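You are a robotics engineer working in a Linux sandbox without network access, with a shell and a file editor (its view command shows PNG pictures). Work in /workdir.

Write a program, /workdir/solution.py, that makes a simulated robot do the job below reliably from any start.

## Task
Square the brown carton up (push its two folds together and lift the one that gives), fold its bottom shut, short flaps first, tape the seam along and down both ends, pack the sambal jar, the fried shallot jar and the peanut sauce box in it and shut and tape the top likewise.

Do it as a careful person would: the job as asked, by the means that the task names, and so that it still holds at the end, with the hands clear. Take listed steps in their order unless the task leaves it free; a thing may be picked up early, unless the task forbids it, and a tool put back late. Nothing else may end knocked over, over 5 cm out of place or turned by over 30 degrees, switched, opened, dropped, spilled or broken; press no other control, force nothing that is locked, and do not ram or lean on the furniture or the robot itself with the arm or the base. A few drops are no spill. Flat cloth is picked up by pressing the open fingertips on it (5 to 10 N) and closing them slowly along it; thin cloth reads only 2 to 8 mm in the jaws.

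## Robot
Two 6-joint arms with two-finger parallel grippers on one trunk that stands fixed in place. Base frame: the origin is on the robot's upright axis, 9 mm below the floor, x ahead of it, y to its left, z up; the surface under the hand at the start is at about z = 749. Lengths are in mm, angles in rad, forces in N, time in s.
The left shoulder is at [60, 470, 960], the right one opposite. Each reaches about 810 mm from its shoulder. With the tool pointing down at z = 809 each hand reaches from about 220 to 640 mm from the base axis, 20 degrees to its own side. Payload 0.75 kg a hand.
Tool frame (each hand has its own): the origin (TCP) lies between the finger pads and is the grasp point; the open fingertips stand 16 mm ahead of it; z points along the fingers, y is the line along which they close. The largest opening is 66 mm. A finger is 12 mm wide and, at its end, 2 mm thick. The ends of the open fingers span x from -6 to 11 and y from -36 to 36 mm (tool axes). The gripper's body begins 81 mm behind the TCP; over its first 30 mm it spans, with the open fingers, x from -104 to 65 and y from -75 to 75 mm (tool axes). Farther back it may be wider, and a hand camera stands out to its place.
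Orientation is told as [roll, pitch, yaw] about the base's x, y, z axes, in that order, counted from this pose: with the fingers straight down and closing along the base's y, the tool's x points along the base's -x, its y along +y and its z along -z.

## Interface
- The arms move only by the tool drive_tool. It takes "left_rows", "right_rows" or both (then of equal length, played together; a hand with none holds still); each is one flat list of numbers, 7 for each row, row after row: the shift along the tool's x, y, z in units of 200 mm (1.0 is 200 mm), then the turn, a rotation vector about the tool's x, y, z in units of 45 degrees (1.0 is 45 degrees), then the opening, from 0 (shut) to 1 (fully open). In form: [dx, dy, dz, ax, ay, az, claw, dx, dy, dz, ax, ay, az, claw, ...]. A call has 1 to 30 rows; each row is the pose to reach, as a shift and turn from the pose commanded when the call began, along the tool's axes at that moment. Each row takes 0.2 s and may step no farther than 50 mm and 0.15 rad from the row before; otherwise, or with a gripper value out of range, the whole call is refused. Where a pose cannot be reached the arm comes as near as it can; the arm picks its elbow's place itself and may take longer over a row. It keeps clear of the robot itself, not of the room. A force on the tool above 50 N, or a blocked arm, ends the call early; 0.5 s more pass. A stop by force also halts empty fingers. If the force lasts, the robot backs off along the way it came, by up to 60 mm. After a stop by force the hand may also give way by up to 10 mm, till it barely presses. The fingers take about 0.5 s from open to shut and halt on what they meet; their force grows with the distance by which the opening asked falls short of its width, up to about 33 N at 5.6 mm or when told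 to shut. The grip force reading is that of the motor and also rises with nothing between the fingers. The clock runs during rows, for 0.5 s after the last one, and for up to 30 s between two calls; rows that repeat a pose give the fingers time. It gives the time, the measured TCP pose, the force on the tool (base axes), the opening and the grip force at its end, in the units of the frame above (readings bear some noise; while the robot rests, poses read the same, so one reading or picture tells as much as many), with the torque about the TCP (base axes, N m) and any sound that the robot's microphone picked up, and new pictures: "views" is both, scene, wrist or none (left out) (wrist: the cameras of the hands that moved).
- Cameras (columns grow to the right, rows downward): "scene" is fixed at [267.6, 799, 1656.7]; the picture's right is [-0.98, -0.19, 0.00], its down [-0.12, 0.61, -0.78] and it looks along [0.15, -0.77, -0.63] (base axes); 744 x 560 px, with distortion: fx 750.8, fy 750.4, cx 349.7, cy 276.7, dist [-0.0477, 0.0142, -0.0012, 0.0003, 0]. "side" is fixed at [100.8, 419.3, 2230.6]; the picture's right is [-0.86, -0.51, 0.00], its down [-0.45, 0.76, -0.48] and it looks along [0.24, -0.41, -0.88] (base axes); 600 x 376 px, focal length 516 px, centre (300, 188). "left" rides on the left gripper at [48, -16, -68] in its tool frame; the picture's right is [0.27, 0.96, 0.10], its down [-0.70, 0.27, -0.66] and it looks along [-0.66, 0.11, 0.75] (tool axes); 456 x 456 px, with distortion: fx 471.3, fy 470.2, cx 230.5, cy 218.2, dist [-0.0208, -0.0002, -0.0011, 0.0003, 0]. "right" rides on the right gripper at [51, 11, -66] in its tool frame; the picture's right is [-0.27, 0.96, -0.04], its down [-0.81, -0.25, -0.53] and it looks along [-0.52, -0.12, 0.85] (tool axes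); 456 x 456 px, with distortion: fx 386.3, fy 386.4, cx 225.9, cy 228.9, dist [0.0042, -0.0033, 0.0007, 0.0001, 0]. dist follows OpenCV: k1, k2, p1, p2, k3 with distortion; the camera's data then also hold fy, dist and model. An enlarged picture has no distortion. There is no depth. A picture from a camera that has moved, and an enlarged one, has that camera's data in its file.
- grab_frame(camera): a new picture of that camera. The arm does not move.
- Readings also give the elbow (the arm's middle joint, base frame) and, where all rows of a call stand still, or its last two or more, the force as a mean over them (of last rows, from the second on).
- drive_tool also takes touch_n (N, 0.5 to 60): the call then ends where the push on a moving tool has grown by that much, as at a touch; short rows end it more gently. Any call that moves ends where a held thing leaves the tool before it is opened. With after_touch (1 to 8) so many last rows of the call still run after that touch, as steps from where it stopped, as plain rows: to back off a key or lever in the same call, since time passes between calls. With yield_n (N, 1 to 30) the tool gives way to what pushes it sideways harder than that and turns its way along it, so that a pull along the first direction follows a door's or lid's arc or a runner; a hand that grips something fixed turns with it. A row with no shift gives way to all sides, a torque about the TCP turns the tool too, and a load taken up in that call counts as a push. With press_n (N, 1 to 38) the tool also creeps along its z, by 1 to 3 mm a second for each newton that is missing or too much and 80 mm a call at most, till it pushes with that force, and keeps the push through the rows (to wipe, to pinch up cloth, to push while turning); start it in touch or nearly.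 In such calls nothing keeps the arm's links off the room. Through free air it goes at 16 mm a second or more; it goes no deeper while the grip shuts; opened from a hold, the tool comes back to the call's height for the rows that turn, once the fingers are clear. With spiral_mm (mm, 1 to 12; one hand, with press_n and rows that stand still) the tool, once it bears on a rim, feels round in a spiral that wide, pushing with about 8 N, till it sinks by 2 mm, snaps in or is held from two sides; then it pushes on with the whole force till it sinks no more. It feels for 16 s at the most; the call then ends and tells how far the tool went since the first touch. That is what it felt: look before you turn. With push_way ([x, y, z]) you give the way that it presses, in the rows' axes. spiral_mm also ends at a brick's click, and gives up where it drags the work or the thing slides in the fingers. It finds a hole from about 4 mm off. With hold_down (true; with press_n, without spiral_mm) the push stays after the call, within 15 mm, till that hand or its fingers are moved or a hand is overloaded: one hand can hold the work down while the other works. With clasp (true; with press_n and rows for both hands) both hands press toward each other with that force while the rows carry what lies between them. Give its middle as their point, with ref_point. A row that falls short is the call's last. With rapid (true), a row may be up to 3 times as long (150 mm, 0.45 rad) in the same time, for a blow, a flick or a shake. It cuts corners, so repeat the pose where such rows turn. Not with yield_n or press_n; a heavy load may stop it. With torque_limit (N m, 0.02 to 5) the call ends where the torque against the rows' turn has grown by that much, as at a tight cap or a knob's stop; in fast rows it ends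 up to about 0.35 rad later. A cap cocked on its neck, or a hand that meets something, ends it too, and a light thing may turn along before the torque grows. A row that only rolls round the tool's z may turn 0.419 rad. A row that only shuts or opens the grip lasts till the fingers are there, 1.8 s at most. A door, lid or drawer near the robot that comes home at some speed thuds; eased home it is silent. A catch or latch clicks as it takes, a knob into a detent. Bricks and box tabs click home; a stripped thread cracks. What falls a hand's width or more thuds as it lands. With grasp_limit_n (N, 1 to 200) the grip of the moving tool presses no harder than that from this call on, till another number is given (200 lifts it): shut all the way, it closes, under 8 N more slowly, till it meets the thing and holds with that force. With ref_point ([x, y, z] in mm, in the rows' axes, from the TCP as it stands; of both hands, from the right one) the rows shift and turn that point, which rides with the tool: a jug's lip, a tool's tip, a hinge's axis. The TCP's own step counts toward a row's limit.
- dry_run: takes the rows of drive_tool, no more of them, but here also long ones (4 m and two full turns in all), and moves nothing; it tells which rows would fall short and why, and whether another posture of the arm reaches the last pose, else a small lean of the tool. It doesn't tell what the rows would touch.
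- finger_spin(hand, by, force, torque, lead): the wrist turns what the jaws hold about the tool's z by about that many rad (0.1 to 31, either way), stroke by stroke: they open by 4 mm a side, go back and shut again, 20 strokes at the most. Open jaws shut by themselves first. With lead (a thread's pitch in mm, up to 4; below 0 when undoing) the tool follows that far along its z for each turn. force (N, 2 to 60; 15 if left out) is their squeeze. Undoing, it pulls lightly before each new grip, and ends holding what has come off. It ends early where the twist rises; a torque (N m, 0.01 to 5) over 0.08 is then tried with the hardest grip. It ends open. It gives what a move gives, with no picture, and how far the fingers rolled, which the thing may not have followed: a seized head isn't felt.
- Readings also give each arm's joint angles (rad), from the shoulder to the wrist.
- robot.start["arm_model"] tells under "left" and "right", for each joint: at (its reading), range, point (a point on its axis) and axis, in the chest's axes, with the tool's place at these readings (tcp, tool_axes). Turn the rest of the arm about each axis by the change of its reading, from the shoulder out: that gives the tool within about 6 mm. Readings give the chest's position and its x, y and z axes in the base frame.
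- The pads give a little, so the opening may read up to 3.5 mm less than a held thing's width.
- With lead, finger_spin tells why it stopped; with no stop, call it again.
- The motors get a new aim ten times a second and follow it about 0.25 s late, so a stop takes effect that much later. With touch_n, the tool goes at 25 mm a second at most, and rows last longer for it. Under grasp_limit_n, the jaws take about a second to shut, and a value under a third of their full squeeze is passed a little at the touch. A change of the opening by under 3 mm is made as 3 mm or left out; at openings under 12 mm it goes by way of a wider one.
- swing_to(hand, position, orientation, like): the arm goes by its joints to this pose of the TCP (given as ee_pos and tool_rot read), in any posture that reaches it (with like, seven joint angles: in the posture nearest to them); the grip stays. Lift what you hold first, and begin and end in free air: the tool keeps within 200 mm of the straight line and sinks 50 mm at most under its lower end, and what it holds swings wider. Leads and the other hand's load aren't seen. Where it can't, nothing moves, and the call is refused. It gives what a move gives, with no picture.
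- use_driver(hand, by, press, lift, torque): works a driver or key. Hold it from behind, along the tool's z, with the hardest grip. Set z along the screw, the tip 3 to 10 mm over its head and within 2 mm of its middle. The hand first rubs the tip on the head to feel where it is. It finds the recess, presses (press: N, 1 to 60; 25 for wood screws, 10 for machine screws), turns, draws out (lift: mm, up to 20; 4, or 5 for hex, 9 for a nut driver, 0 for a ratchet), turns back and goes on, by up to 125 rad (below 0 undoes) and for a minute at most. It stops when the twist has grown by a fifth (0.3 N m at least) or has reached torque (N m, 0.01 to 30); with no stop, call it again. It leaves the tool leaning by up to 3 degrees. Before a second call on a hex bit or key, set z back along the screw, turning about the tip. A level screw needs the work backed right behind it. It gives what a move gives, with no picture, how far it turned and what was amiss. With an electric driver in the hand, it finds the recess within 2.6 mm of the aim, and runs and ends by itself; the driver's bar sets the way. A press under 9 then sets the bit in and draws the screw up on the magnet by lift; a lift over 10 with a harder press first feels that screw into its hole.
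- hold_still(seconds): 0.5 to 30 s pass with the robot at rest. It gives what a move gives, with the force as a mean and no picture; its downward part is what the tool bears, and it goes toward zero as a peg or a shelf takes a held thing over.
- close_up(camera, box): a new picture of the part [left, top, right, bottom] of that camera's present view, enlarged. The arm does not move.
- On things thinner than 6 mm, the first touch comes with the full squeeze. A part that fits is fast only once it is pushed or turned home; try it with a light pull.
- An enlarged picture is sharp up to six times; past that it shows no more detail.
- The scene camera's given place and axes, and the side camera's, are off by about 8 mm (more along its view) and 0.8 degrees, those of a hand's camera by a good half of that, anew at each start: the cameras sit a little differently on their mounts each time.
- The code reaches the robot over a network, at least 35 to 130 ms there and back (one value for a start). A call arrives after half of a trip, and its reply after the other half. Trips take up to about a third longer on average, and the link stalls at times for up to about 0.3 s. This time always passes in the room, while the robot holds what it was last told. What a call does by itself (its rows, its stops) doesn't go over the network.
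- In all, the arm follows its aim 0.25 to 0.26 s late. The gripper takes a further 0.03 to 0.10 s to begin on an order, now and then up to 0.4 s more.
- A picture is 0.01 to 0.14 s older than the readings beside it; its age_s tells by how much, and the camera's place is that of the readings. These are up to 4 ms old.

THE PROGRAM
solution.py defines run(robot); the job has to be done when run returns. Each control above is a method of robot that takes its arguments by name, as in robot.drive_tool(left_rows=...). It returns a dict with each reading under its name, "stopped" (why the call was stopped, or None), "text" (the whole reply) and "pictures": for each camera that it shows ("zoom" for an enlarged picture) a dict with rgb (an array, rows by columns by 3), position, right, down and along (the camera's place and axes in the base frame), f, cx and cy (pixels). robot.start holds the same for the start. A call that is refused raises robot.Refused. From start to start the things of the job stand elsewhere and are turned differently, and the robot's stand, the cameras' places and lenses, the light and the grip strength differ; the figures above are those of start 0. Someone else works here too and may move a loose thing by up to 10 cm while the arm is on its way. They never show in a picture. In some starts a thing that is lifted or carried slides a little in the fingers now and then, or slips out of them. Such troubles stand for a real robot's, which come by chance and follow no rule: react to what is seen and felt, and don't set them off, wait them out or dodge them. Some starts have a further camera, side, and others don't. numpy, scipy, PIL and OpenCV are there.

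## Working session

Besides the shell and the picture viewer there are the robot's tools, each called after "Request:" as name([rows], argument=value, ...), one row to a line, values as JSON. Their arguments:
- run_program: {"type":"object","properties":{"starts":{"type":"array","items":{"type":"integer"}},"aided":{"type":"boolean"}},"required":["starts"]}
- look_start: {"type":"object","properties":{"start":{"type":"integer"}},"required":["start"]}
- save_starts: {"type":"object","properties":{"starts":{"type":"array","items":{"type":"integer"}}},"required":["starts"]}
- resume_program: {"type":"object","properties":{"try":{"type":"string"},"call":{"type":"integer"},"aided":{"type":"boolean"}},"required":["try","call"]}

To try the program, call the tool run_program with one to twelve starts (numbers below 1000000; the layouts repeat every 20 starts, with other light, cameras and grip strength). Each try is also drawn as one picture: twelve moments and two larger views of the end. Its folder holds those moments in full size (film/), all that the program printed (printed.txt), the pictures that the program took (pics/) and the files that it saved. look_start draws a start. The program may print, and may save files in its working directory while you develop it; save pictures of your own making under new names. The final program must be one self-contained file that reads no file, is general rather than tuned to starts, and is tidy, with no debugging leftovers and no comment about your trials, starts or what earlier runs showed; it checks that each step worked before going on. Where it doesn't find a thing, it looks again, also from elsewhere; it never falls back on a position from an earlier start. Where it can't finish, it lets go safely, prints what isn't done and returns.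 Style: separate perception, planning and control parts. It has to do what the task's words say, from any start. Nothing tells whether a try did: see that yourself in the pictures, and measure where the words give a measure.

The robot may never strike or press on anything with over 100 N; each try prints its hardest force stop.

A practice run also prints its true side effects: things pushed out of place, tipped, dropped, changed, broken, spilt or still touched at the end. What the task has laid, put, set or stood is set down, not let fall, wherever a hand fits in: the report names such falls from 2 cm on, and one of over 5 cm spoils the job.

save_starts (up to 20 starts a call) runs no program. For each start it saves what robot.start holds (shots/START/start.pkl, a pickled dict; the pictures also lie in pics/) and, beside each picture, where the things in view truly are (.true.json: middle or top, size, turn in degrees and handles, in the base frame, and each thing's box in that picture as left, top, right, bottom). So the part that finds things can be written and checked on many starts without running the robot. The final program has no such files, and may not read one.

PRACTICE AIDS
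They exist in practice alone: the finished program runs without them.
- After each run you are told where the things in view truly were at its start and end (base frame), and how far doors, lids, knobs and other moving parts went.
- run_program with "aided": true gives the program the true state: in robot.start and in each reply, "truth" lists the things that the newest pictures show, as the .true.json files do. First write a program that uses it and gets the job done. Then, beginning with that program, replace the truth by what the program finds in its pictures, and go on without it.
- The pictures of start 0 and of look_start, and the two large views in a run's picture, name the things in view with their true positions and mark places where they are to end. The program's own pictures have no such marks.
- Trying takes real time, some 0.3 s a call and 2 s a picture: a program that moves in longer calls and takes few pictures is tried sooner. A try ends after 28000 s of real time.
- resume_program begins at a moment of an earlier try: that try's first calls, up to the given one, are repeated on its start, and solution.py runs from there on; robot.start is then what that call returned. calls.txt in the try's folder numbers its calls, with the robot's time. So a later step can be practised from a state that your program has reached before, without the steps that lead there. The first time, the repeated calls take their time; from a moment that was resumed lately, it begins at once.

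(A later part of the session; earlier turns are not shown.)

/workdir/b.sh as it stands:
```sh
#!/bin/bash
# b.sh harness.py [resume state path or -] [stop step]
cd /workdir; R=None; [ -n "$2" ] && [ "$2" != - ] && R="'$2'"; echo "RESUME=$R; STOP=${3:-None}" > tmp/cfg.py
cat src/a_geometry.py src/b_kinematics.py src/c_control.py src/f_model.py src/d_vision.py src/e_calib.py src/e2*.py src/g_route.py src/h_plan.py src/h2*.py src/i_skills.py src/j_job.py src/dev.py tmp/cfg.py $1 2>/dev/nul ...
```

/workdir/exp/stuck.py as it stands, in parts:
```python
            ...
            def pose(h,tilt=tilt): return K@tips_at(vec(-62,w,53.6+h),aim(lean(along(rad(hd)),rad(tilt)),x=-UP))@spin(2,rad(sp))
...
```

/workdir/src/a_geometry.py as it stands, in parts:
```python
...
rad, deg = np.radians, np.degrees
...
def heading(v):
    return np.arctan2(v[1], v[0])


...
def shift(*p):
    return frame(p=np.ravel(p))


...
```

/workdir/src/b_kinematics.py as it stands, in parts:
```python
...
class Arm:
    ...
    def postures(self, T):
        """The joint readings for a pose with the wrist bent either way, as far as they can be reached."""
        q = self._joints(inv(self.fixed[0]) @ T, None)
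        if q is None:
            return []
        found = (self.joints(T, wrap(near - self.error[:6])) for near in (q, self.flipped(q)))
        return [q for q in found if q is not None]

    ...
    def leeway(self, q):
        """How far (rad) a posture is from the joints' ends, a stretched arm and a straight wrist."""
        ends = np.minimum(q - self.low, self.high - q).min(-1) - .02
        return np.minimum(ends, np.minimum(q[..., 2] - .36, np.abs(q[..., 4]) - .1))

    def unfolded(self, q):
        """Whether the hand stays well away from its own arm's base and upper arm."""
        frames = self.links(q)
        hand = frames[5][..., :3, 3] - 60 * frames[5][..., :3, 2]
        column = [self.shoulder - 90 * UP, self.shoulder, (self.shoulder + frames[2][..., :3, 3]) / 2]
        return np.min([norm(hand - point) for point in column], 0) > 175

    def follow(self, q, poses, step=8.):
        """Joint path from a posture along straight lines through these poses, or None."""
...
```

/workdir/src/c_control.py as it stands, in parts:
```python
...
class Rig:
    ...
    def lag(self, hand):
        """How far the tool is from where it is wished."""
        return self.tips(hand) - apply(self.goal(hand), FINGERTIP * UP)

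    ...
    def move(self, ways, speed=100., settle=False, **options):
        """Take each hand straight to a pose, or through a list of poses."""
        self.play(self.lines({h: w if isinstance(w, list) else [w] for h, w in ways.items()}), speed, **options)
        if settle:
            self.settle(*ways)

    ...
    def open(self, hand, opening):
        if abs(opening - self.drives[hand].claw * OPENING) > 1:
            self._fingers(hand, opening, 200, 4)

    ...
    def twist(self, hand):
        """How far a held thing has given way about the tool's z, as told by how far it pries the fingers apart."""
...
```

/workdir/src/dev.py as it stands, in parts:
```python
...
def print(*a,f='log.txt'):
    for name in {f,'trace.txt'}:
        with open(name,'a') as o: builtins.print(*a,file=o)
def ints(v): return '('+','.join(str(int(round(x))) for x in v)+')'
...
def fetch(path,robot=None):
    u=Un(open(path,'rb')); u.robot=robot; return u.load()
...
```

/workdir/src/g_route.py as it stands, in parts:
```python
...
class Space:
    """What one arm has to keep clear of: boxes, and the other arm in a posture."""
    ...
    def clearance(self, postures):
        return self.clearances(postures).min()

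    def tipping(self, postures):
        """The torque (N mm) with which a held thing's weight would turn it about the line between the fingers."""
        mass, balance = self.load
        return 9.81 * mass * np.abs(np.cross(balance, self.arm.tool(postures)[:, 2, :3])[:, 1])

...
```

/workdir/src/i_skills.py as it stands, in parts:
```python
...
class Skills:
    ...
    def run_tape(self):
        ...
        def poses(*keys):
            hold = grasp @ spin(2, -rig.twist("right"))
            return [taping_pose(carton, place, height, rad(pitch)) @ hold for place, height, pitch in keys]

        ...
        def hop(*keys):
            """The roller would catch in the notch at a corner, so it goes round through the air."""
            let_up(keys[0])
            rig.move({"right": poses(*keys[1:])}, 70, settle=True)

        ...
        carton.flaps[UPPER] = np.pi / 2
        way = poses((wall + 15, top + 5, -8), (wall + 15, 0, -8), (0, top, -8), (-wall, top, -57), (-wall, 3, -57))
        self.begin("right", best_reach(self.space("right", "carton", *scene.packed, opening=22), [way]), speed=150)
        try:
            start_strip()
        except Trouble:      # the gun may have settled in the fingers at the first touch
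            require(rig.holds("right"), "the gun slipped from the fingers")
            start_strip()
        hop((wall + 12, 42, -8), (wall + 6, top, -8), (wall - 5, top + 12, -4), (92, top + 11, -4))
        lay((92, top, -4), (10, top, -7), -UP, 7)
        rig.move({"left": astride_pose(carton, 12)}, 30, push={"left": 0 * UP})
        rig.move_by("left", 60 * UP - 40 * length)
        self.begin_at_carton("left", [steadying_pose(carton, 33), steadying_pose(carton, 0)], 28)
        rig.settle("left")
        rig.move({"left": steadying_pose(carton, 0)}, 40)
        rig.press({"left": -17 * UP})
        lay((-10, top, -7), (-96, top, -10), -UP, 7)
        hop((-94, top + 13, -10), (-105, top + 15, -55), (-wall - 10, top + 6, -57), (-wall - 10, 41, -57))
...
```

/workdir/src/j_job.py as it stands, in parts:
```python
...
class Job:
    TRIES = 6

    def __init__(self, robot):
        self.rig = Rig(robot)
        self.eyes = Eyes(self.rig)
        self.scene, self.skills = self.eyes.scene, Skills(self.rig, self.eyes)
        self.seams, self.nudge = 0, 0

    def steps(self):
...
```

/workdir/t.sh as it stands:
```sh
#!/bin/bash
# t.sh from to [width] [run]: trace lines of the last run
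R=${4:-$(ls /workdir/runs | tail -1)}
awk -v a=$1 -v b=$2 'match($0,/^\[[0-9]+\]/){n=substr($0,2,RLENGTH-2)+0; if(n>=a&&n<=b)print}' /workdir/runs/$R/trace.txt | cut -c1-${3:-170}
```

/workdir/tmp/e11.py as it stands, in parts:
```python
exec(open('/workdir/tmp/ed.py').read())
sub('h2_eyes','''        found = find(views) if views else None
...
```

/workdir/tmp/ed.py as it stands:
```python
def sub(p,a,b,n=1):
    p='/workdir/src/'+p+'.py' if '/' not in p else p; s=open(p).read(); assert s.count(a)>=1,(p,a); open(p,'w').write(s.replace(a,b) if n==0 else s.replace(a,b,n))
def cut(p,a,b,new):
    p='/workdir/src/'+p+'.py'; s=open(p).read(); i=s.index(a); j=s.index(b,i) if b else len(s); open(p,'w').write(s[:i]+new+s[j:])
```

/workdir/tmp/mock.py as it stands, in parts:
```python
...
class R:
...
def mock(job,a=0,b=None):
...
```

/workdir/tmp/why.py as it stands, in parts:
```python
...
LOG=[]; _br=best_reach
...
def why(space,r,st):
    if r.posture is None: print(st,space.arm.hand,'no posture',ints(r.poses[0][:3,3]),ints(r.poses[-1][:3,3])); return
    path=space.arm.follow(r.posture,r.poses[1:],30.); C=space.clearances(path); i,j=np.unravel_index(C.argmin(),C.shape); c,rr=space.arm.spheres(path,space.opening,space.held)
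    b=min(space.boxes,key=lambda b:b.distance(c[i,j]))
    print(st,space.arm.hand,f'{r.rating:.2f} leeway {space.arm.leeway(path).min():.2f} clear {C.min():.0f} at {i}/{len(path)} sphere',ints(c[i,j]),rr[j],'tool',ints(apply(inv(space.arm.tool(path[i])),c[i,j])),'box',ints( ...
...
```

```bash
cd /workdir && (./t.sh 499 515 190 080_start106; ./t.sh 601 618 190 080_start106) | sed 's/ C(.*f([0-9,]*)//'; cat src/g_route.py | sed -n 60,189p
```

```text
[499] grip_g:2699 |r e(0,0,-1) p(0,0,0) o22 
[500] tape_s:2739 |r e(0,-62,-180) p(0,0,0) o22 tw-0 F23 rigid(560,-124,-19) true(565,-134,-22) tw(-1,3) 
[501] tape_s:2739 |r e(-1,0,-1) p(0,0,0) o22 tw-0 F23 rigid(454,-142,-9) true(461,-150,-6) tw(0,3) 
[502] run_ta:2813 |l e(0,0,0) p(0,0,0) o66 rigid(454,-142,-8) true(461,-150,-6) tw(0,3) 
[505] run_ta:2816 |l e(-3,2,0) p(0,0,-14) o66 rigid(452,-138,-8) true(459,-146,-5) tw(-1,3) 
[506] run_ta:2819 |r e(26,-178,25) p(0,0,0) o22 tw-0 F23 rigid(199,8,452) true(208,7,451) tw(-1,3) 
[507] run_ta:2819 |r e(1,1,-5) p(0,0,0) o22 tw0 F23 rigid(246,4,378) true(247,5,376) tw(0,2) 
[509] run_ta:2819 |r e(0,1,-2) p(0,0,0) o22 tw0 F23 rigid(125,3,64) true(122,6,67) tw(-1,3) 
[510] run_ta:2821 |r e(0,1,-2) p(0,0,0) o22 tw0 F23 rigid(125,3,64) true(122,7,67) tw(-1,3) 
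[511] run_ta:2821 |r e(0,0,-1) p(0,0,0) o22 tw0 F23 rigid(124,3,66) true(122,7,68) tw(-1,3) 
[513] run_ta:2821 |r e(1,-1,8) p(0,0,0) o0 tw0 F18 rigid(127,0,14) true(207,-25,-63) tw(-67,-30) thud
[514] tape_s:2746 |r e(0,1,8) p(0,0,0) o0 tw0 F18 rigid(127,4,22) true(209,-24,-54) tw(-72,-31) 
[515] tape_s:2747 |r e(-1,-3,18) p(0,0,0) o0 tw0 F18 rigid(130,6,102) true(209,-24,-54) tw(-72,-32) 
[601] grip_g:2698 |r e(1,0,0) p(0,0,0) o44 
[602] grip_g:2699 |r e(0,1,-1) p(0,0,0) o22 
[603] tape_s:2739 |r e(-1,-29,-169) p(0,0,0) o22 tw-0 F23 rigid(457,-58,-5) true(464,-68,-5) tw(-1,3) 
[604] tape_s:2739 |r e(0,0,0) p(0,0,0) o22 tw-0 F23 rigid(393,-94,-8) true(400,-101,-4) tw(-1,3) 
[605] run_ta:2813 |l e(0,0,0) p(0,0,0) o66 rigid(393,-94,-7) true(400,-101,-3) tw(-1,3) 
[608] run_ta:2816 |l e(-2,2,0) p(0,0,-14) o66 rigid(389,-90,-7) true(396,-97,-3) tw(-1,3) 
[609] run_ta:2819 |r e(28,-247,-23) p(0,0,0) o22 tw-0 F22 rigid(243,-1,436) true(273,13,423) tw(-1,12) 
[610] run_ta:2819 |r e(0,0,-3) p(0,0,0) o22 tw0 F23 rigid(242,12,319) true(221,55,301) tw(0,17) 
[612] run_ta:2819 |r e(0,0,-3) p(0,0,0) o22 tw0 F23 rigid(125,3,64) true(123,52,76) tw(0,17) 
[613] run_ta:2821 |r e(0,0,-3) p(0,0,0) o22 tw0 F23 rigid(125,3,64) true(124,51,75) tw(0,17) 
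[614] run_ta:2821 |r e(0,-1,-2) p(0,0,0) o22 tw0 F22 rigid(125,4,64) true(123,51,76) tw(-1,16) 
[615] run_ta:2821 |r e(0,0,0) p(0,0,0) o22 tw0 F23 rigid(124,5,66) true(123,53,78) tw(0,17) 
[617] run_ta:2824 |r e(0,0,0) p(0,0,0) o22 tw0 F23 rigid(123,5,66) true(123,52,78) tw(0,17) 
        """
        best = (-np.inf, None)
        for q in self.arm.postures(poses[0]):
            path = self.arm.follow(q, poses[1:], 30.)
            if path is not None and self.arm.unfolded(path).all():
                ease = min(self.arm.leeway(path).min() / .3, self.clearance(path) / room, 1)
                if ease * (1 if q[4] > 0 else .7) > best[0]:
                    best = (ease * (1 if q[4] > 0 else .7), q)
        return best

    def route(self, start, goal):
        """A joint path that, if it can, keeps a wide margin (near its ends, as much as they have) and lets a load hang."""
        ends = np.array([start, goal])
        at_ends = self.clearances(ends)
        places = self.arm.spheres(ends, self.opening, self.held)[0]
        weights = vec(600, 600, 450, 250, 300, 150) + (0 if self.held is None else 100)

        def line(a, b):
            return np.linspace(a, b, int(norm((b - a) * weights) / 22) + 2)

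        def free(a, b):
            path = line(a, b)
            if self.tipping(path).max() > self.tipping(ends).max() + strain:
                return False
            for postures in (path[4::8], path):
                if len(postures):
                    centres = self.arm.spheres(postures, self.opening, self.held)[0]
                    need = np.minimum(*(c - 1.5 + .2 * norm(centres - p) for c, p in zip(at_ends, places)))
                    if (self.clearances(postures) < np.minimum(need, margin)).any():
                        return False
                    if not self.arm.unfolded(postures).all():
                        return False
            return True

        for margin, strain in ((25, 70), (14, 100), (6, np.inf)):
            corners = [start, goal] if free(start, goal) else self._search(start, goal, free, weights)
            if corners:
                return np.concatenate([line(a, b) for a, b in itertools.pairwise(corners)])
        raise OutOfReach(f"the {self.arm.hand} arm finds no free way")

    def _search(self, start, goal, free, weights):
        """Corners of a free path, from two random trees grown toward each other; None if they do not meet."""
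        random = np.random.default_rng(0)
        spread = vec(.5, .7, .7, .8, .7, .6)
        low = np.maximum(np.minimum(start, goal) - spread, np.maximum(self.arm.low + .05, [-9, -9, .4, -9, -9, -9]))
        high = np.minimum(np.maximum(start, goal) + spread, self.arm.high - .05)
        low[4] = max(low[4], min(.25, start[4], goal[4]))
        trees = [[[start]], [[goal]]]
        for tree in trees:
            pose = self.arm.tool(tree[0][0])
            for away, distance in itertools.product((UP, -pose[:3, 2]), (50, 120)):
                q = self.arm.joints(shift(distance * away) @ pose, tree[0][0])
                if q is not None and free(tree[0][0], q):
                    tree.append(tree[0] + [q])
        for out, home in itertools.product(*trees):
            if free(out[-1], home[-1]):
                return out + home[::-1]

        def nearest(tree, q):
            return min(tree, key=lambda branch: norm((branch[-1] - q) * weights))

        for turn in range(1500):
            target = random.uniform(low, high)
            branch = nearest(trees[turn % 2], target)
            q = branch[-1] + (target - branch[-1]) * min(1, random.uniform(40, 300) / norm((target - branch[-1]) * weights))
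            if not free(branch[-1], q):
                continue
            trees[turn % 2].append(branch + [q])
            meeting = nearest(trees[1 - turn % 2], q)
            if free(q, meeting[-1]):
                corners = (branch + [q] + meeting[::-1])[::-1 if turn % 2 else 1]
                for _ in range(50):
                    (i, a), (j, b) = (divmod(t, 1) for t in np.sort(random.uniform(0, len(corners) - 1, 2)))
                    i, j = int(i), int(j)
                    a, b = (corners[k] + t * (corners[k + 1] - corners[k]) for k, t in ((i, a), (j, b)))
                    if i < j and free(a, b):
                        corners = corners[:i + 1] + [a, b] + corners[j + 1:]
                return corners
        return None


def travel(rig, hand, posture, boxes, speed=220.):
    """Take an arm through free air to a posture."""
    if np.abs(posture - rig.drives[hand].goal).max() > 1e-3:
        rig.traverse(hand, Space(rig, hand, boxes).route(rig.drives[hand].goal, posture), speed)


def viewpoint(cameras, space, target, ray, distance):
    """A free posture in which a hand's camera looks at a point, about along a ray and from a distance, or None."""
    random, arm = np.random.default_rng(0), space.arm
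    back, upright = inv(cameras.mount(arm.hand)), UP + unit(level(target - arm.shoulder))
    for spread in np.linspace(0, 1, 600):
        look = unit(ray + .4 * spread * random.normal(size=3))
        camera = frame(aim(look, y=upright + 8 * spread * random.normal(size=3)),
                       target - distance * (1 + .2 * spread * random.normal()) * look)
        q = arm.joints(camera @ spin(0, -.1) @ back)
        if q is not None and arm.leeway(q) > .12 and abs(q[3]) < 1.9 and arm.unfolded(q) and space.clearance(q) > 40:
            return q
    return None


def viewpoints(cameras, space, target, seed, count=60):
    """Random free postures in which a hand's camera looks at a point from above."""
    random, arm, found = np.random.default_rng(seed), space.arm, []
    back = inv(cameras.mount(arm.hand))
    for _ in range(60 * count):
        ray = unit(random.normal(size=3))
        if ray[2] > -.55:
            continue
        camera = frame(aim(ray, x=random.normal(size=3)), target - random.uniform(330, 560) * ray)
        q = arm.joints(camera @ spin(0, -.1) @ back)
        if q is not None and arm.leeway(q) > .12 and abs(q[3]) < 1.7 and abs(q[5]) < 2.2 \
                and arm.unfolded(q) and space.clearance(q) > 45:
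            found.append(q)
            if len(found) == count:
                break
    return np.reshape(found, (-1, 6))


def most_varied(postures, count, first):
    """Some postures that differ most from each other, in an order that keeps the ways short."""
    weights = vec(1.5, 1.5, 1.5, 1, 1.5, .7)
    chosen = list(postures[:1])
    while len(chosen) < min(count, len(postures)):
        chosen.append(max(postures, key=lambda q: norm((np.array(chosen) - q) * weights).min()))
    tour = [first]
    while chosen:
        tour.append(chosen.pop(int(np.argmin(norm(np.array(chosen) - tour[-1])))))
    return tour[1:]
```

```bash
cd /workdir && for R in runs/080_*; do echo $R $(grep "run_ta:2819" $R/trace.txt | sed -E 's/.*rigid\(([-0-9,]*)\).*tw\(.*,(.*)\).*/(\1)\2/' | tr '\n' ' ' | cut -c1-200); done; sed -n 1,58p src/g_route.py
```

```text
runs/080_start100 (137,4,64)2 (137,3,64)1
runs/080_start101 (134,-2,63)2 (134,-2,64)2
runs/080_start102 (133,3,65)3 (132,1,65)3
runs/080_start103 (126,1,63)5 (128,1,63)3
runs/080_start105 (131,-3,64)-1 (131,-4,63)0
runs/080_start106 (281,18,406)3 (309,-14,330)3 (130,3,63)3 (276,16,408)3 (308,-17,331)3 (126,1,64)3 (199,8,452)3 (246,4,378)2 (125,3,64)3 (243,-1,436)12 (242,12,319)17 (125,3,64)17
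runs/080_start108 (137,-2,64)4 (137,1,66)0
runs/080_start110 (130,1,66)0 (131,0,66)4
runs/080_start115 (130,-3,63)1 (130,-2,64)1
runs/080_start116 (137,-6,68)1 (141,0,67)0
runs/080_start117 (133,-8,63)0 (133,-7,64)-1
runs/080_start118 (153,-2,446)0 (129,1,63)0 (129,2,65)0

# ======================================================================================
# Planning: clearance and routes through free air
# ======================================================================================

TRUNK = Box.spanning((-400, -700, 0), (182, 700, 838))
ROOM = [TRUNK,
        Box.spanning((-900, -2000, 0), (-130, 2000, 3000)),
        Box.spanning((-900, -2000, 1480), (2000, 2000, 3000)),
        Box.spanning((-900, -2000, 0), (2000, -870, 3000)),
        Box.spanning((-900, 870, 0), (2000, 2000, 3000)),
        Box.spanning((780, -2000, 0), (2000, 2000, 3000)),
        Box.spanning((710, -2000, 1000), (2000, 2000, 3000))]
# Until the table is surveyed, the arms keep high over it, and higher still over its back.
TABLE_HEIGHT = 741.
UNSURVEYED = [Box.spanning((150, -1200, 0), (1500, 900, 850)), Box.spanning((620, -800, 0), (1500, 400, 1040))]
# The parts of the table (middle, half widths) in which things are looked for.
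GOODS_AREA, GUN_AREA = ((470, 120), (290, 420)), ((460, -520), (290, 420))
# Places (x, y) at which the hands look in the survey, and the headings of their looks in degrees.
SURVEY = {"left": [(350, 420, 20), (560, 420, 50), (600, 240, -20), (430, 80, -40)],
          "right": [(420, -640, -20), (600, -380, 0), (580, -120, 40)]}


class Space:
    """What one arm has to keep clear of: boxes, and the other arm in a posture."""

    ARM_GAP = 15.

    def __init__(self, rig, hand, boxes, other=None, opening=None):
        self.arm, drive, rest = rig.arms[hand], rig.drives[hand], rig.drives[OTHER[hand]]
        self.boxes = ROOM + list(boxes)
        self.opening = rig.opening(hand) if opening is None else opening
        self.held, self.load = drive.held, drive.load
        centres, radii = rig.arms[OTHER[hand]].spheres(rest.goal if other is None else other,
                                                       rig.opening(OTHER[hand]), rest.held)
        self.other = centres[0], radii + self.ARM_GAP

    def clearances(self, postures):
        """For each posture, how far each of the arm's spheres is from anything."""
        centres, radii = self.arm.spheres(postures, self.opening, self.held)
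        others, sizes = self.other
        square = (centres ** 2).sum(-1)[..., None] - 2 * centres @ others.T + (others ** 2).sum(-1)
        nearest = (np.sqrt(np.maximum(square, 0)) - sizes).min(-1)
        for box in self.boxes:
            nearest = np.minimum(nearest, box.distance(centres))
        return nearest - radii

    def clearance(self, postures):
        return self.clearances(postures).min()

    def tipping(self, postures):
        """The torque (N mm) with which a held thing's weight would turn it about the line between the fingers."""
        mass, balance = self.load
        return 9.81 * mass * np.abs(np.cross(balance, self.arm.tool(postures)[:, 2, :3])[:, 1])

    def rate(self, poses, room=20.):
        """How well the arm can go through some poses (up to 1; below 0, not at all), and in which posture it begins.
```

```bash
cd /workdir && ls runs/080_start106/state* runs/080_start118/state* | tr '\n' ' '; cat > tmp/m9.py <<'E'
__name__='x'; import sys; A=sys.argv[1:]; sys.argv=sys.argv[:1]; exec(open('/workdir/tmp/why.py').read())
np.set_printoptions(precision=2)
_r=Space.route
def route(s,a,b):
    p=_r(s,a,b)
    if s.held is not None and len(s.held)>5: print('   route',a,b,len(p),'tip',int(s.tipping(p).max()),'q4',p[:,4].min().round(2))
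    return p
Space.route=route
for path in A:
    job,i,n,T=fetch('/workdir/runs/'+path,R()); print(path,ints(job.scene.gun.pose[:3,3]),round(deg(heading(job.scene.gun.pose[:,0])))); LOG.clear()
    print(mock(job,i,i+1))
    for x in LOG:
        if 'run_tape' in x[2][-1:] or 'plan_gun_lift' in x[2]: why(*x)
E
python3 tmp/m9.py 080_start106/state253.pkl
```

```text
runs/080_start106/state0.pkl runs/080_start106/state124.pkl runs/080_start106/state175.pkl runs/080_start106/state201.pkl runs/080_start106/state253.pkl runs/080_start106/state367.pkl runs/080_start106/state409.pkl runs/080_start106/state493.pkl runs/080_start106/state540.pkl runs/080_start106/state593.pkl runs/080_start106/state64.pkl runs/080_start118/state0.pkl runs/080_start118/state133.pkl runs/080_start118/state220.pkl runs/080_start118/state246.pkl runs/080_start118/state318.pkl runs/080_start118/state435.pkl runs/080_start118/state462.pkl runs/080_start118/state491.pkl runs/080_start118/state579.pkl runs/080_start118/state63.pkl runs/080_start118/state638.pkl runs/080_start118/state751.pkl runs/080_start118/state793.pkl 080_start106/state253.pkl (351,-707,730) -47
   route [ 0.48  0.36  2.12 -1.29  1.87 -0.08] [ 0.75 -0.03  2.18  0.39 -0.61  2.6 ] 104 tip 103 q4 -0.61
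   route [ 1.44  0.56  1.11  1.41 -0.94  1.24] [ 0.48  0.36  2.12 -1.29  1.87 -0.08] 140 tip 99 q4 -0.95
ok
['tape', 'tape_seam', 'plan_gun_lift'] right no posture (312,-691,838) (400,-610,982)
['tape', 'tape_seam', 'plan_gun_lift'] right 0.42 leeway 0.13 clear 22 at 6/24 sphere (331,-690,754) 2.0 tool (-4,-24,14) box (825,-150,365) (675,1050,365) 22
['tape', 'tape_seam', 'plan_gun_lift'] right 1.00 leeway 0.31 clear 22 at 8/26 sphere (372,-666,754) 2.0 tool (-4,-24,14) box (825,-150,365) (675,1050,365) 22
['tape', 'tape_seam', 'plan_gun_lift'] right 1.00 leeway 0.43 clear 22 at 9/27 sphere (412,-641,754) 2.0 tool (-4,-24,14) box (825,-150,365) (675,1050,365) 22
['tape', 'tape_seam', 'run_tape'] right 0.65 leeway 0.28 clear 67 at 0/20 sphere (59,-475,960) 55.0 tool (-148,61,-490) box (-109,0,419) (291,700,419) 67
```

```bash
cd /workdir && cat >> tmp/m9.py <<'E'
    for sp,r,st in LOG:
        if st[-1]=='run_tape':
            for q in sp.arm.postures(r.poses[0]):
                p=sp.arm.follow(q,r.poses[1:],30.); print('     ',q,None if p is None else (p[-1],sp.arm.leeway(p).min().round(2),sp.arm.leeway(p).argmin(),len(p),sp.arm.unfolded(p).all()))
E
python3 tmp/m9.py 080_start106/state253.pkl 080_start118/state318.pkl 080_start118/state638.pkl 080_start100/state2[89]*.pkl 2>&1 | grep -v plan_gun_lift; grep -n "def leeway" -A10 src/b_kinematics.py;  grep -n "def unfolded" -A6 src/b_kinematics.py
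```

```text
080_start106/state253.pkl (351,-707,730) -47
   route [ 0.48  0.36  2.12 -1.29  1.87 -0.08] [ 0.75 -0.03  2.18  0.39 -0.61  2.6 ] 104 tip 103 q4 -0.61
   route [ 1.44  0.56  1.11  1.41 -0.94  1.24] [ 0.48  0.36  2.12 -1.29  1.87 -0.08] 140 tip 99 q4 -0.95
ok
['tape', 'tape_seam', 'run_tape'] right 0.65 leeway 0.28 clear 67 at 0/20 sphere (59,-475,960) 55.0 tool (-148,61,-490) box (-109,0,419) (291,700,419) 67
      [ 0.75 -0.03  2.18 -2.76  0.65 -0.54] (array([ 1.49,  0.92,  1.06, -1.91,  1.09, -2.09]), np.float64(0.17), np.int64(3), 20, np.True_)
      [ 0.75 -0.03  2.18  0.39 -0.61  2.6 ] (array([ 1.49,  0.92,  1.06,  1.24, -1.04,  1.04]), np.float64(0.28), np.int64(19), 20, np.True_)
080_start118/state318.pkl (406,-547,740) 21
   route [ 0.77  0.19  2.38 -1.3   1.8  -0.12] [ 0.73 -0.06  2.17  0.43 -0.58  2.48] 98 tip 104 q4 -0.58
   route [ 1.43  0.55  1.1   1.47 -0.95  1.11] [ 0.77  0.19  2.38 -1.3   1.8  -0.12] 155 tip 101 q4 -1.02
ok
['tape', 'tape_seam', 'run_tape'] right 0.70 leeway 0.31 clear 66 at 0/20 sphere (59,-471,959) 55.0 tool (-159,57,-489) box (-109,0,419) (291,700,419) 66
      [ 0.73 -0.06  2.17 -2.71  0.61 -0.66] (array([ 1.48,  0.89,  1.08, -1.86,  1.08, -2.21]), np.float64(0.2), np.int64(3), 20, np.True_)
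      [ 0.73 -0.06  2.17  0.43 -0.58  2.48] (array([ 1.48,  0.89,  1.08,  1.28, -1.05,  0.93]), np.float64(0.31), np.int64(19), 20, np.True_)
080_start118/state638.pkl (407,-546,740) 22
   route [ 0.78  0.19  2.38 -1.31  1.79 -0.12] [ 0.73  0.1   2.27 -2.83  0.84 -0.5 ] 32 tip 50 q4 0.84
   route [ 1.43  0.59  1.25 -1.81  1.   -1.79] [ 0.78  0.19  2.38 -1.31  1.79 -0.12] 79 tip 32 q4 0.98
ok
['tape', 'tape_seam', 'run_tape'] right 0.48 leeway 0.14 clear 17 at 19/20 sphere (205,147,859) 14.0 tool (-8,-64,-86) box (-109,0,419) (291,700,419) 17
      [ 0.73  0.1   2.27 -2.83  0.84 -0.5 ] (array([ 1.48,  1.02,  1.07, -1.93,  1.11, -2.08]), np.float64(0.14), np.int64(3), 20, np.True_)
      [ 0.73  0.1   2.27  0.31 -0.81  2.64] (array([ 1.48,  1.02,  1.07,  1.21, -1.08,  1.06]), np.float64(0.18), np.int64(19), 20, np.True_)
Traceback (most recent call last):
  File "/workdir/tmp/m9.py", line 10, in <module>
    job,i,n,T=fetch('/workdir/runs/'+path,R()); print(path,ints(job.scene.gun.pose[:3,3]),round(deg(heading(job.scene.gun.pose[:,0])))); LOG.clear()
              ~~~~~^^^^^^^^^^^^^^^^^^^^^^^^^^^
  File "/workdir/solution.py", line 3112, in fetch
    u=Un(open(path,'rb')); u.robot=robot; return u.load()
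         ~~~~^^^^^^^^^^^
FileNotFoundError: [Errno 2] No such file or directory: '/workdir/runs/080_start100/state2[89]*.pkl'
114:    def leeway(self, q):
115-        """How far (rad) a posture is from the joints' ends, a stretched arm and a straight wrist."""
116-        ends = np.minimum(q - self.low, self.high - q).min(-1) - .02
117-        return np.minimum(ends, np.minimum(q[..., 2] - .36, np.abs(q[..., 4]) - .1))
118-
119-    def unfolded(self, q):
120-        """Whether the hand stays well away from its own arm's base and upper arm."""
121-        frames = self.links(q)
122-        hand = frames[5][..., :3, 3] - 60 * frames[5][..., :3, 2]
123-        column = [self.shoulder - 90 * UP, self.shoulder, (self.shoulder + frames[2][..., :3, 3]) / 2]
124-        return np.min([norm(hand - point) for point in column], 0) > 175
119:    def unfolded(self, q):
120-        """Whether the hand stays well away from its own arm's base and upper arm."""
121-        frames = self.links(q)
122-        hand = frames[5][..., :3, 3] - 60 * frames[5][..., :3, 2]
123-        column = [self.shoulder - 90 * UP, self.shoulder, (self.shoulder + frames[2][..., :3, 3]) / 2]
124-        return np.min([norm(hand - point) for point in column], 0) > 175
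125-
```

```bash
cd /workdir && cat > tmp/e1.py <<'E'
exec(open('/workdir/tmp/ed.py').read())
sub('g_route','''        best = (-np.inf, None)
''','''        best, bent_back = (-np.inf, None), .7 if self.held is None else .3
''')
sub('g_route','''                ease = min(self.arm.leeway(path).min() / .3, self.clearance(path) / room, 1)
                if ease * (1 if q[4] > 0 else .7) > best[0]:
                    best = (ease * (1 if q[4] > 0 else .7), q)
''','''                ease = min(self.arm.leeway(path).min() / .3, self.clearance(path) / room, 1) * (1 if q[4] > 0 else bent_back)
                if ease > best[0]:
                    best = (ease, q)
''')
sub('i_skills','''        hop((wall + 12, 42, -8), (wall + 6, top, -8), (wall - 5, top + 12, -4), (92, top + 11, -4))
''','''        # In giving way the gun creeps down in the fingers; where its roller meets the top tells how far.
        high = top + 35 * max(0, abs(rig.twist("right")) - .1)
        hop((wall + 12, 42, -8), (wall + 6, high, -8), (wall - 5, high + 12, -4), (92, high + 11, -4))
        rig.move({"right": poses((92, top, -4))}, 30)
        grasp = shift(-max(0, rig.lag("right")[2] - 2) * X) @ grasp
''')
sub('j_job','TRIES = 6','TRIES = 8')
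E
python3 tmp/e1.py; sed -n 57,62p src/g_route.py; ./b.sh exp/real.py 080_start106/state253.pkl 6; python3 tmp/m9.py 080_start106/state253.pkl | grep -v plan_gun
```

```text
        """How well the arm can go through some poses (up to 1; below 0, not at all), and in which posture it begins.

        The rating falls near the joints' ends and with less room than this round the arm.
        """
        best, bent_back = (-np.inf, None), .7 if self.held is None else .3
        for q in self.arm.postures(poses[0]):
080_start106/state253.pkl (351,-707,730) -47
   route [ 0.48  0.36  2.12 -1.29  1.87 -0.08] [ 0.75 -0.03  2.18 -2.76  0.65 -0.54] 38 tip 48 q4 0.65
   route [ 1.44  0.56  1.11 -1.73  0.99 -1.89] [ 0.48  0.36  2.12 -1.29  1.87 -0.08] 68 tip 31 q4 0.99
ok
['tape', 'tape_seam', 'run_tape'] right 0.55 leeway 0.17 clear 67 at 0/20 sphere (59,-475,960) 55.0 tool (-148,61,-490) box (-109,0,419) (291,700,419) 67
      [ 0.75 -0.03  2.18 -2.76  0.65 -0.54] (array([ 1.49,  0.92,  1.06, -1.91,  1.09, -2.09]), np.float64(0.17), np.int64(3), 20, np.True_)
      [ 0.75 -0.03  2.18  0.39 -0.61  2.6 ] (array([ 1.49,  0.92,  1.06,  1.24, -1.04,  1.04]), np.float64(0.28), np.int64(19), 20, np.True_)
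```

Request:
resume_program(try="080_start106", call=253, aided=true)

```text
start 106: the program ran to its end; ended at 723 s after 128 calls; force stops 0; side effects: none; picture: runs/081_start106/film.png
truly, at the start (base frame, mm): brown carton middle [421.0, -303.0, 733.0], turned -120.0 degrees; sambal jar middle [389.0, 61.0, 768.0], turned -95.0 degrees; brown carton inside top [384.0, -282.0, 805.0], turned -120.0 degrees; fried shallot jar middle [373.0, -49.0, 768.0], turned -75.0 degrees; peanut sauce box middle [512.0, -50.0, 751.0], turned 99.0 degrees; brown carton left bottom flap middle [366.0, -237.0, 739.0], turned to 0.0 degrees (shut 90.0, open 0.0); brown carton left wall middle [436.0, -277.0, 739.0], turned to 2.0 degrees (shut 90.0, open 0.0); brown carton back wall middle [350.0, -424.0, 742.0], turned to 178.0 degrees (shut 90.0, open 0.0); brown carton front bottom flap middle [348.0, -261.0, 733.0], turned to 0.0 degrees (shut 90.0, open 0.0); brown carton left top flap middle [505.0, -317.0, 739.0], turned to 0.0 degrees (shut 90.0, open 0.0); brown carton front top flap middle [493.0, -345.0, 733.0], turned to 0.0 degrees (shut 90.0, open 0.0); brown carton back bottom flap middle [278.0, -382.0, 742.0], turned to 0.0 degrees (shut 90.0, open 0.0); brown carton back top flap middle [423.0, -466.0, 742.0], turned to 0.0 degrees (shut 90.0, open 0.0); carton leaflet middle [737.0, -420.0, 864.0], turned -116.0 degrees
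truly, at the end (base frame, mm): brown carton middle [376.0, -127.0, 850.0], turned -56.0 degrees; sambal jar middle [501.0, 296.0, 768.0], turned -64.0 degrees; brown carton inside top [435.0, -87.0, 892.0], turned -56.0 degrees; fried shallot jar middle [562.0, 234.0, 768.0], turned -35.0 degrees; peanut sauce box middle [392.0, 299.0, 751.0], turned 169.0 degrees; brown carton front bottom flap middle [405.0, -107.0, 898.0], turned to 90.2 degrees (shut 90.0, open 0.0); brown carton left bottom flap middle [398.0, -32.0, 894.0], turned to 89.8 degrees (shut 90.0, open 0.0); brown carton right bottom flap middle [472.0, -141.0, 894.0], turned to 89.8 degrees (shut 90.0, open 0.0); brown carton left wall middle [378.0, -2.0, 850.0], turned to 89.9 degrees (shut 90.0, open 0.0); brown carton right wall middle [492.0, -171.0, 850.0], turned to 89.9 degrees (shut 90.0, open 0.0); brown carton back bottom flap middle [465.0, -66.0, 898.0], turned to 90.2 degrees (shut 90.0, open 0.0); brown carton back wall middle [494.0, -46.0, 850.0], turned to 90.1 degrees (shut 90.0, open 0.0); brown carton left top flap middle [378.0, -2.0, 770.0], turned to 0.0 degrees (shut 90.0, open 0.0); brown carton front top flap middle [375.0, -127.0, 766.0], turned to -0.1 degrees (shut 90.0, open 0.0); brown carton right top flap middle [492.0, -171.0, 770.0], turned to -0.0 degrees (shut 90.0, open 0.0); brown carton back top flap middle [494.0, -46.0, 766.0], turned to 0.7 degrees (shut 90.0, open 0.0)
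truly, parts that move: brown carton left bottom flap turns from 90 (shut) to 0 (open) degrees: 0 at the start, 0 to 98.9 on the way, 89.8 at the end; brown carton left wall turns from 90 (shut) to 0 (open) degrees: 2 at the start, 2 to 135 on the way, 89.9 at the end; brown carton back wall turns from 90 (shut) to 0 (open) degrees: 178 at the start, 45 to 178 on the way, 90.1 at the end; brown carton front bottom flap turns from 90 (shut) to 0 (open) degrees: 0 at the start, 0 to 90.3 on the way, 90.2 at the end; brown carton left top flap turns from 90 (shut) to 0 (open) degrees: 0 at the start, 0 to 0 on the way, 0 at the end; brown carton front top flap turns from 90 (shut) to 0 (open) degrees: 0 at the start, -0.9 to 3.8 on the way, -0.1 at the end; brown carton back bottom flap turns from 90 (shut) to 0 (open) degrees: 0 at the start, 0 to 90.3 on the way, 90.2 at the end; brown carton back top flap turns from 90 (shut) to 0 (open) degrees: 0 at the start, -3.1 to 1.1 on the way, 0.7 at the end
```

```bash
cd /workdir && R=$(ls runs | tail -1); cat runs/$R/log.txt; grep run_ta runs/$R/trace.txt | grep '|r' | sed 's/ C(.*f([0-9,]*)//' | cut -c1-150
```

```text
  !! 324 ['heard: rip, rip']
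253-381 tape 318s C(435,-86,850) y-56 t0 s0 f(90,90,90,90)  rips 16 snaps 1
[298] run_ta:2819 |r e(0,0,-1) p(0,0,0) o22 tw0 F23 rigid(131,2,65) true(129,6,68) tw(-1,3) 
[299] run_ta:2821 |r e(0,0,-1) p(0,0,0) o22 tw0 F23 rigid(131,2,65) true(129,6,68) tw(-1,3) 
[300] run_ta:2821 |r e(0,1,-1) p(0,0,0) o22 tw0 F23 rigid(129,4,66) true(127,7,69) tw(-1,2) 
[302] run_ta:2821 |r e(-1,1,-2) p(0,0,0) o22 tw0 F23 rigid(128,-3,5) true(126,-2,8) tw(-1,2) 
[303] run_ta:2821 |r e(-1,0,-1) p(0,0,0) o22 tw0 F23 rigid(130,-5,6) true(128,-2,9) tw(-1,2) 
[304] run_ta:2821 |r e(0,-2,-1) p(0,0,0) o22 tw0 F23 rigid(116,-5,6) true(114,-4,9) tw(-1,2) 
[305] run_ta:2821 |r e(-4,4,-1) p(-2,4,0) o22 tw-2 F23 rigid(106,-7,6) true(115,-3,7) tw(2,2) 
[306] run_ta:2821 |r e(-5,7,-2) p(-2,5,0) o23 tw-5 F23 rigid(94,-7,7) true(116,-3,7) tw(6,2) 
[307] run_ta:2821 |r e(-6,8,-3) p(-3,5,0) o24 tw-10 F23 rigid(82,-7,8) true(116,-4,7) tw(10,2) rip
[308] run_ta:2821 |r e(-6,9,-4) p(-3,5,0) o26 tw-15 F23 rigid(68,-9,29) true(114,-6,24) tw(14,2) rip
[309] run_ta:2821 |r e(-7,9,-6) p(-3,5,0) o27 tw-19 F23 rigid(53,-11,43) true(115,-7,33) tw(19,2) rip
[310] run_ta:2827 |r e(4,-4,-3) p(0,0,0) o25 tw-14 F23 rigid(74,-2,51) true(115,-1,38) tw(13,2) 
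[311] run_ta:2827 |r e(3,-4,-2) p(0,0,0) o24 tw-7 F24 rigid(88,-3,46) true(114,-2,37) tw(8,2) 
[312] run_ta:2827 |r e(4,-5,-2) p(0,0,0) o22 tw-0 F23 rigid(111,-4,41) true(115,-2,36) tw(1,2) 
[313] run_ta:2827 |r e(1,-3,-1) p(0,0,0) o22 tw0 F24 rigid(130,-4,40) true(131,-4,35) tw(-1,2) 
[314] run_ta:2827 |r e(0,0,-4) p(0,0,0) o22 tw0 F23 rigid(91,-6,77) true(91,-3,72) tw(-1,2) 
[315] run_ta:2827 |r e(1,0,-2) p(0,0,0) o22 tw0 F23 rigid(91,-4,79) true(91,-3,73) tw(-1,2) 
[316] run_ta:2827 |r e(-1,2,2) p(0,0,0) o22 tw0 F23 rigid(89,-3,82) true(88,-2,77) tw(-1,2) 
[317] run_ta:2827 |r e(0,0,1) p(0,0,0) o22 tw0 F22 rigid(91,-4,81) true(92,-1,76) tw(0,2) 
[318] run_ta:2828 |r e(1,-1,6) p(0,0,0) o22 tw0 F23 rigid(92,0,68) true(91,2,62) tw(-1,2) 
[319] run_ta:2830 |r e(0,-1,2) p(0,0,0) o22 tw0 F23 rigid(91,-3,67) true(90,-1,62) tw(-1,2) rip
[320] run_ta:2830 |r e(0,-1,2) p(0,0,-7) o22 tw0 F23 rigid(91,-4,68) true(91,-3,62) tw(-1,2) 
[321] run_ta:2830 |r e(3,-3,2) p(0,0,-7) o22 tw0 F23 rigid(75,-3,68) true(74,-2,62) tw(-1,2) rip
[322] run_ta:2830 |r e(3,-3,2) p(0,0,-7) o22 tw0 F24 rigid(55,-2,67) true(54,-1,62) tw(-1,2) rip
[323] run_ta:2830 |r e(3,-4,1) p(0,0,-7) o22 tw0 F24 rigid(36,-3,67) true(36,0,62) tw(-1,2) rip
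[324] run_ta:2830 |r e(3,-3,2) p(0,0,-7) o22 tw0 F23 rigid(16,-3,67) true(16,-2,62) tw(-1,1) rip, rip
[331] run_ta:2837 |r e(3,-3,2) p(0,0,-7) o22 tw0 F22 rigid(-6,-2,67) true(-5,0,62) tw(-1,2) rip
[332] run_ta:2837 |r e(3,-3,2) p(0,0,-7) o22 tw0 F23 rigid(-6,-2,68) true(-5,0,62) tw(0,2) 
[333] run_ta:2837 |r e(4,-3,2) p(0,0,-7) o22 tw0 F23 rigid(-26,-3,67) true(-27,-2,63) tw(-1,2) rip
[334] run_ta:2837 |r e(5,-4,1) p(0,0,-7) o22 tw0 F23 rigid(-45,-1,67) true(-45,0,62) tw(-1,2) rip
[335] run_ta:2837 |r e(5,-4,1) p(0,0,-7) o22 tw0 F23 rigid(-66,-2,67) true(-67,-1,62) tw(-1,1) rip
[336] run_ta:2837 |r e(4,-2,1) p(0,0,-7) o22 tw0 F23 rigid(-87,-3,67) true(-87,-1,62) tw(-1,2) rip
[337] run_ta:2838 |r e(2,0,-3) p(0,0,0) o22 tw0 F23 rigid(-94,-6,76) true(-95,-4,72) tw(-1,2) 
[338] run_ta:2838 |r e(0,0,-8) p(0,0,0) o22 tw0 F23 rigid(-129,-9,37) true(-124,-6,33) tw(-1,1) 
[339] run_ta:2838 |r e(-1,1,3) p(0,0,0) o22 tw0 F23 rigid(-133,-5,45) true(-128,-3,41) tw(-1,1) 
[340] run_ta:2838 |r e(0,-1,1) p(0,0,0) o22 tw0 F23 rigid(-130,-7,43) true(-124,-6,40) tw(-1,1) 
[341] run_ta:2838 |r e(0,0,-3) p(0,0,0) o22 tw0 F23 rigid(-130,-7,40) true(-125,-3,36) tw(-1,2) 
[342] run_ta:2838 |r e(0,0,1) p(0,0,0) o22 tw0 F23 rigid(-130,-6,45) true(-125,-4,40) tw(-1,1) 
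[343] run_ta:2839 |r e(-1,0,1) p(0,0,0) o22 tw0 F23 rigid(-121,-7,44) true(-116,-4,40) tw(-1,1) 
[344] run_ta:2839 |r e(15,-7,2) p(2,-4,0) o24 tw7 F23 rigid(-107,1,46) true(-117,4,24) tw(-8,1) 
[345] run_ta:2839 |r e(15,-8,3) p(2,-4,0) o26 tw15 F23 rigid(-92,0,63) true(-117,3,21) tw(-16,1) 
[346] run_ta:2839 |r e(15,-9,3) p(2,-5,0) o28 tw20 F23 rigid(-85,1,83) true(-119,7,22) tw(-22,2) rip
[347] run_ta:2839 |r e(16,-9,1) p(2,-5,0) o28 tw20 F22 rigid(-91,2,77) true(-117,9,14) tw(-22,2) 
[348] run_ta:2839 |r e(16,-9,-2) p(3,-5,0) o28 tw20 F23 rigid(-92,2,74) true(-117,9,12) tw(-22,2) 
[349] run_ta:2839 |r e(16,-9,-3) p(3,-6,0) o28 tw20 F23 rigid(-92,2,73) true(-118,8,9) tw(-22,1) 
[350] run_ta:2839 |r e(23,-13,-3) p(3,-6,0) o28 tw20 F23 rigid(-94,4,72) true(-118,10,11) tw(-21,1) 
[351] run_ta:2839 |r e(23,-13,-3) p(3,-7,0) o28 tw20 F23 rigid(-94,4,71) true(-118,11,9) tw(-21,1) rip
[352] run_ta:2841 |r e(23,-14,-3) p(3,-7,0) o28 tw20 F23 rigid(-95,3,64) true(-118,12,1) tw(-22,2) 
[353] run_ta:2844 |r e(23,-13,-2) p(2,-4,0) o28 tw20 F23 rigid(-86,3,61) true(-118,12,3) tw(-21,2) 
[354] run_ta:2844 |r e(20,-12,-2) p(2,-4,0) o28 tw20 F23 rigid(-82,2,54) true(-120,12,3) tw(-21,2) 
[355] run_ta:2844 |r e(18,-11,-2) p(2,-4,0) o28 tw20 F23 rigid(-78,1,47) true(-123,12,1) tw(-21,2) 
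[356] run_ta:2844 |r e(15,-9,-2) p(2,-4,0) o28 tw19 F23 rigid(-76,0,39) true(-128,13,-1) tw(-21,2) 
[357] run_ta:2844 |r e(12,-7,2) p(2,-4,0) o28 tw19 F23 rigid(-76,1,34) true(-130,13,1) tw(-21,2) 
[358] run_ta:2847 |r e(0,0,-4) p(0,0,0) o26 tw15 F24 rigid(-115,-1,38) true(-150,8,2) tw(-16,2) 
[359] run_ta:2847 |r e(0,1,-3) p(0,0,0) o26 tw15 F23 rigid(-126,1,31) true(-165,10,-2) tw(-17,2) 
[360] run_ta:2848 |r e(0,0,-5) p(0,0,0) o24 tw11 F23 rigid(-142,3,148) true(-167,10,122) tw(-12,2) snap
```

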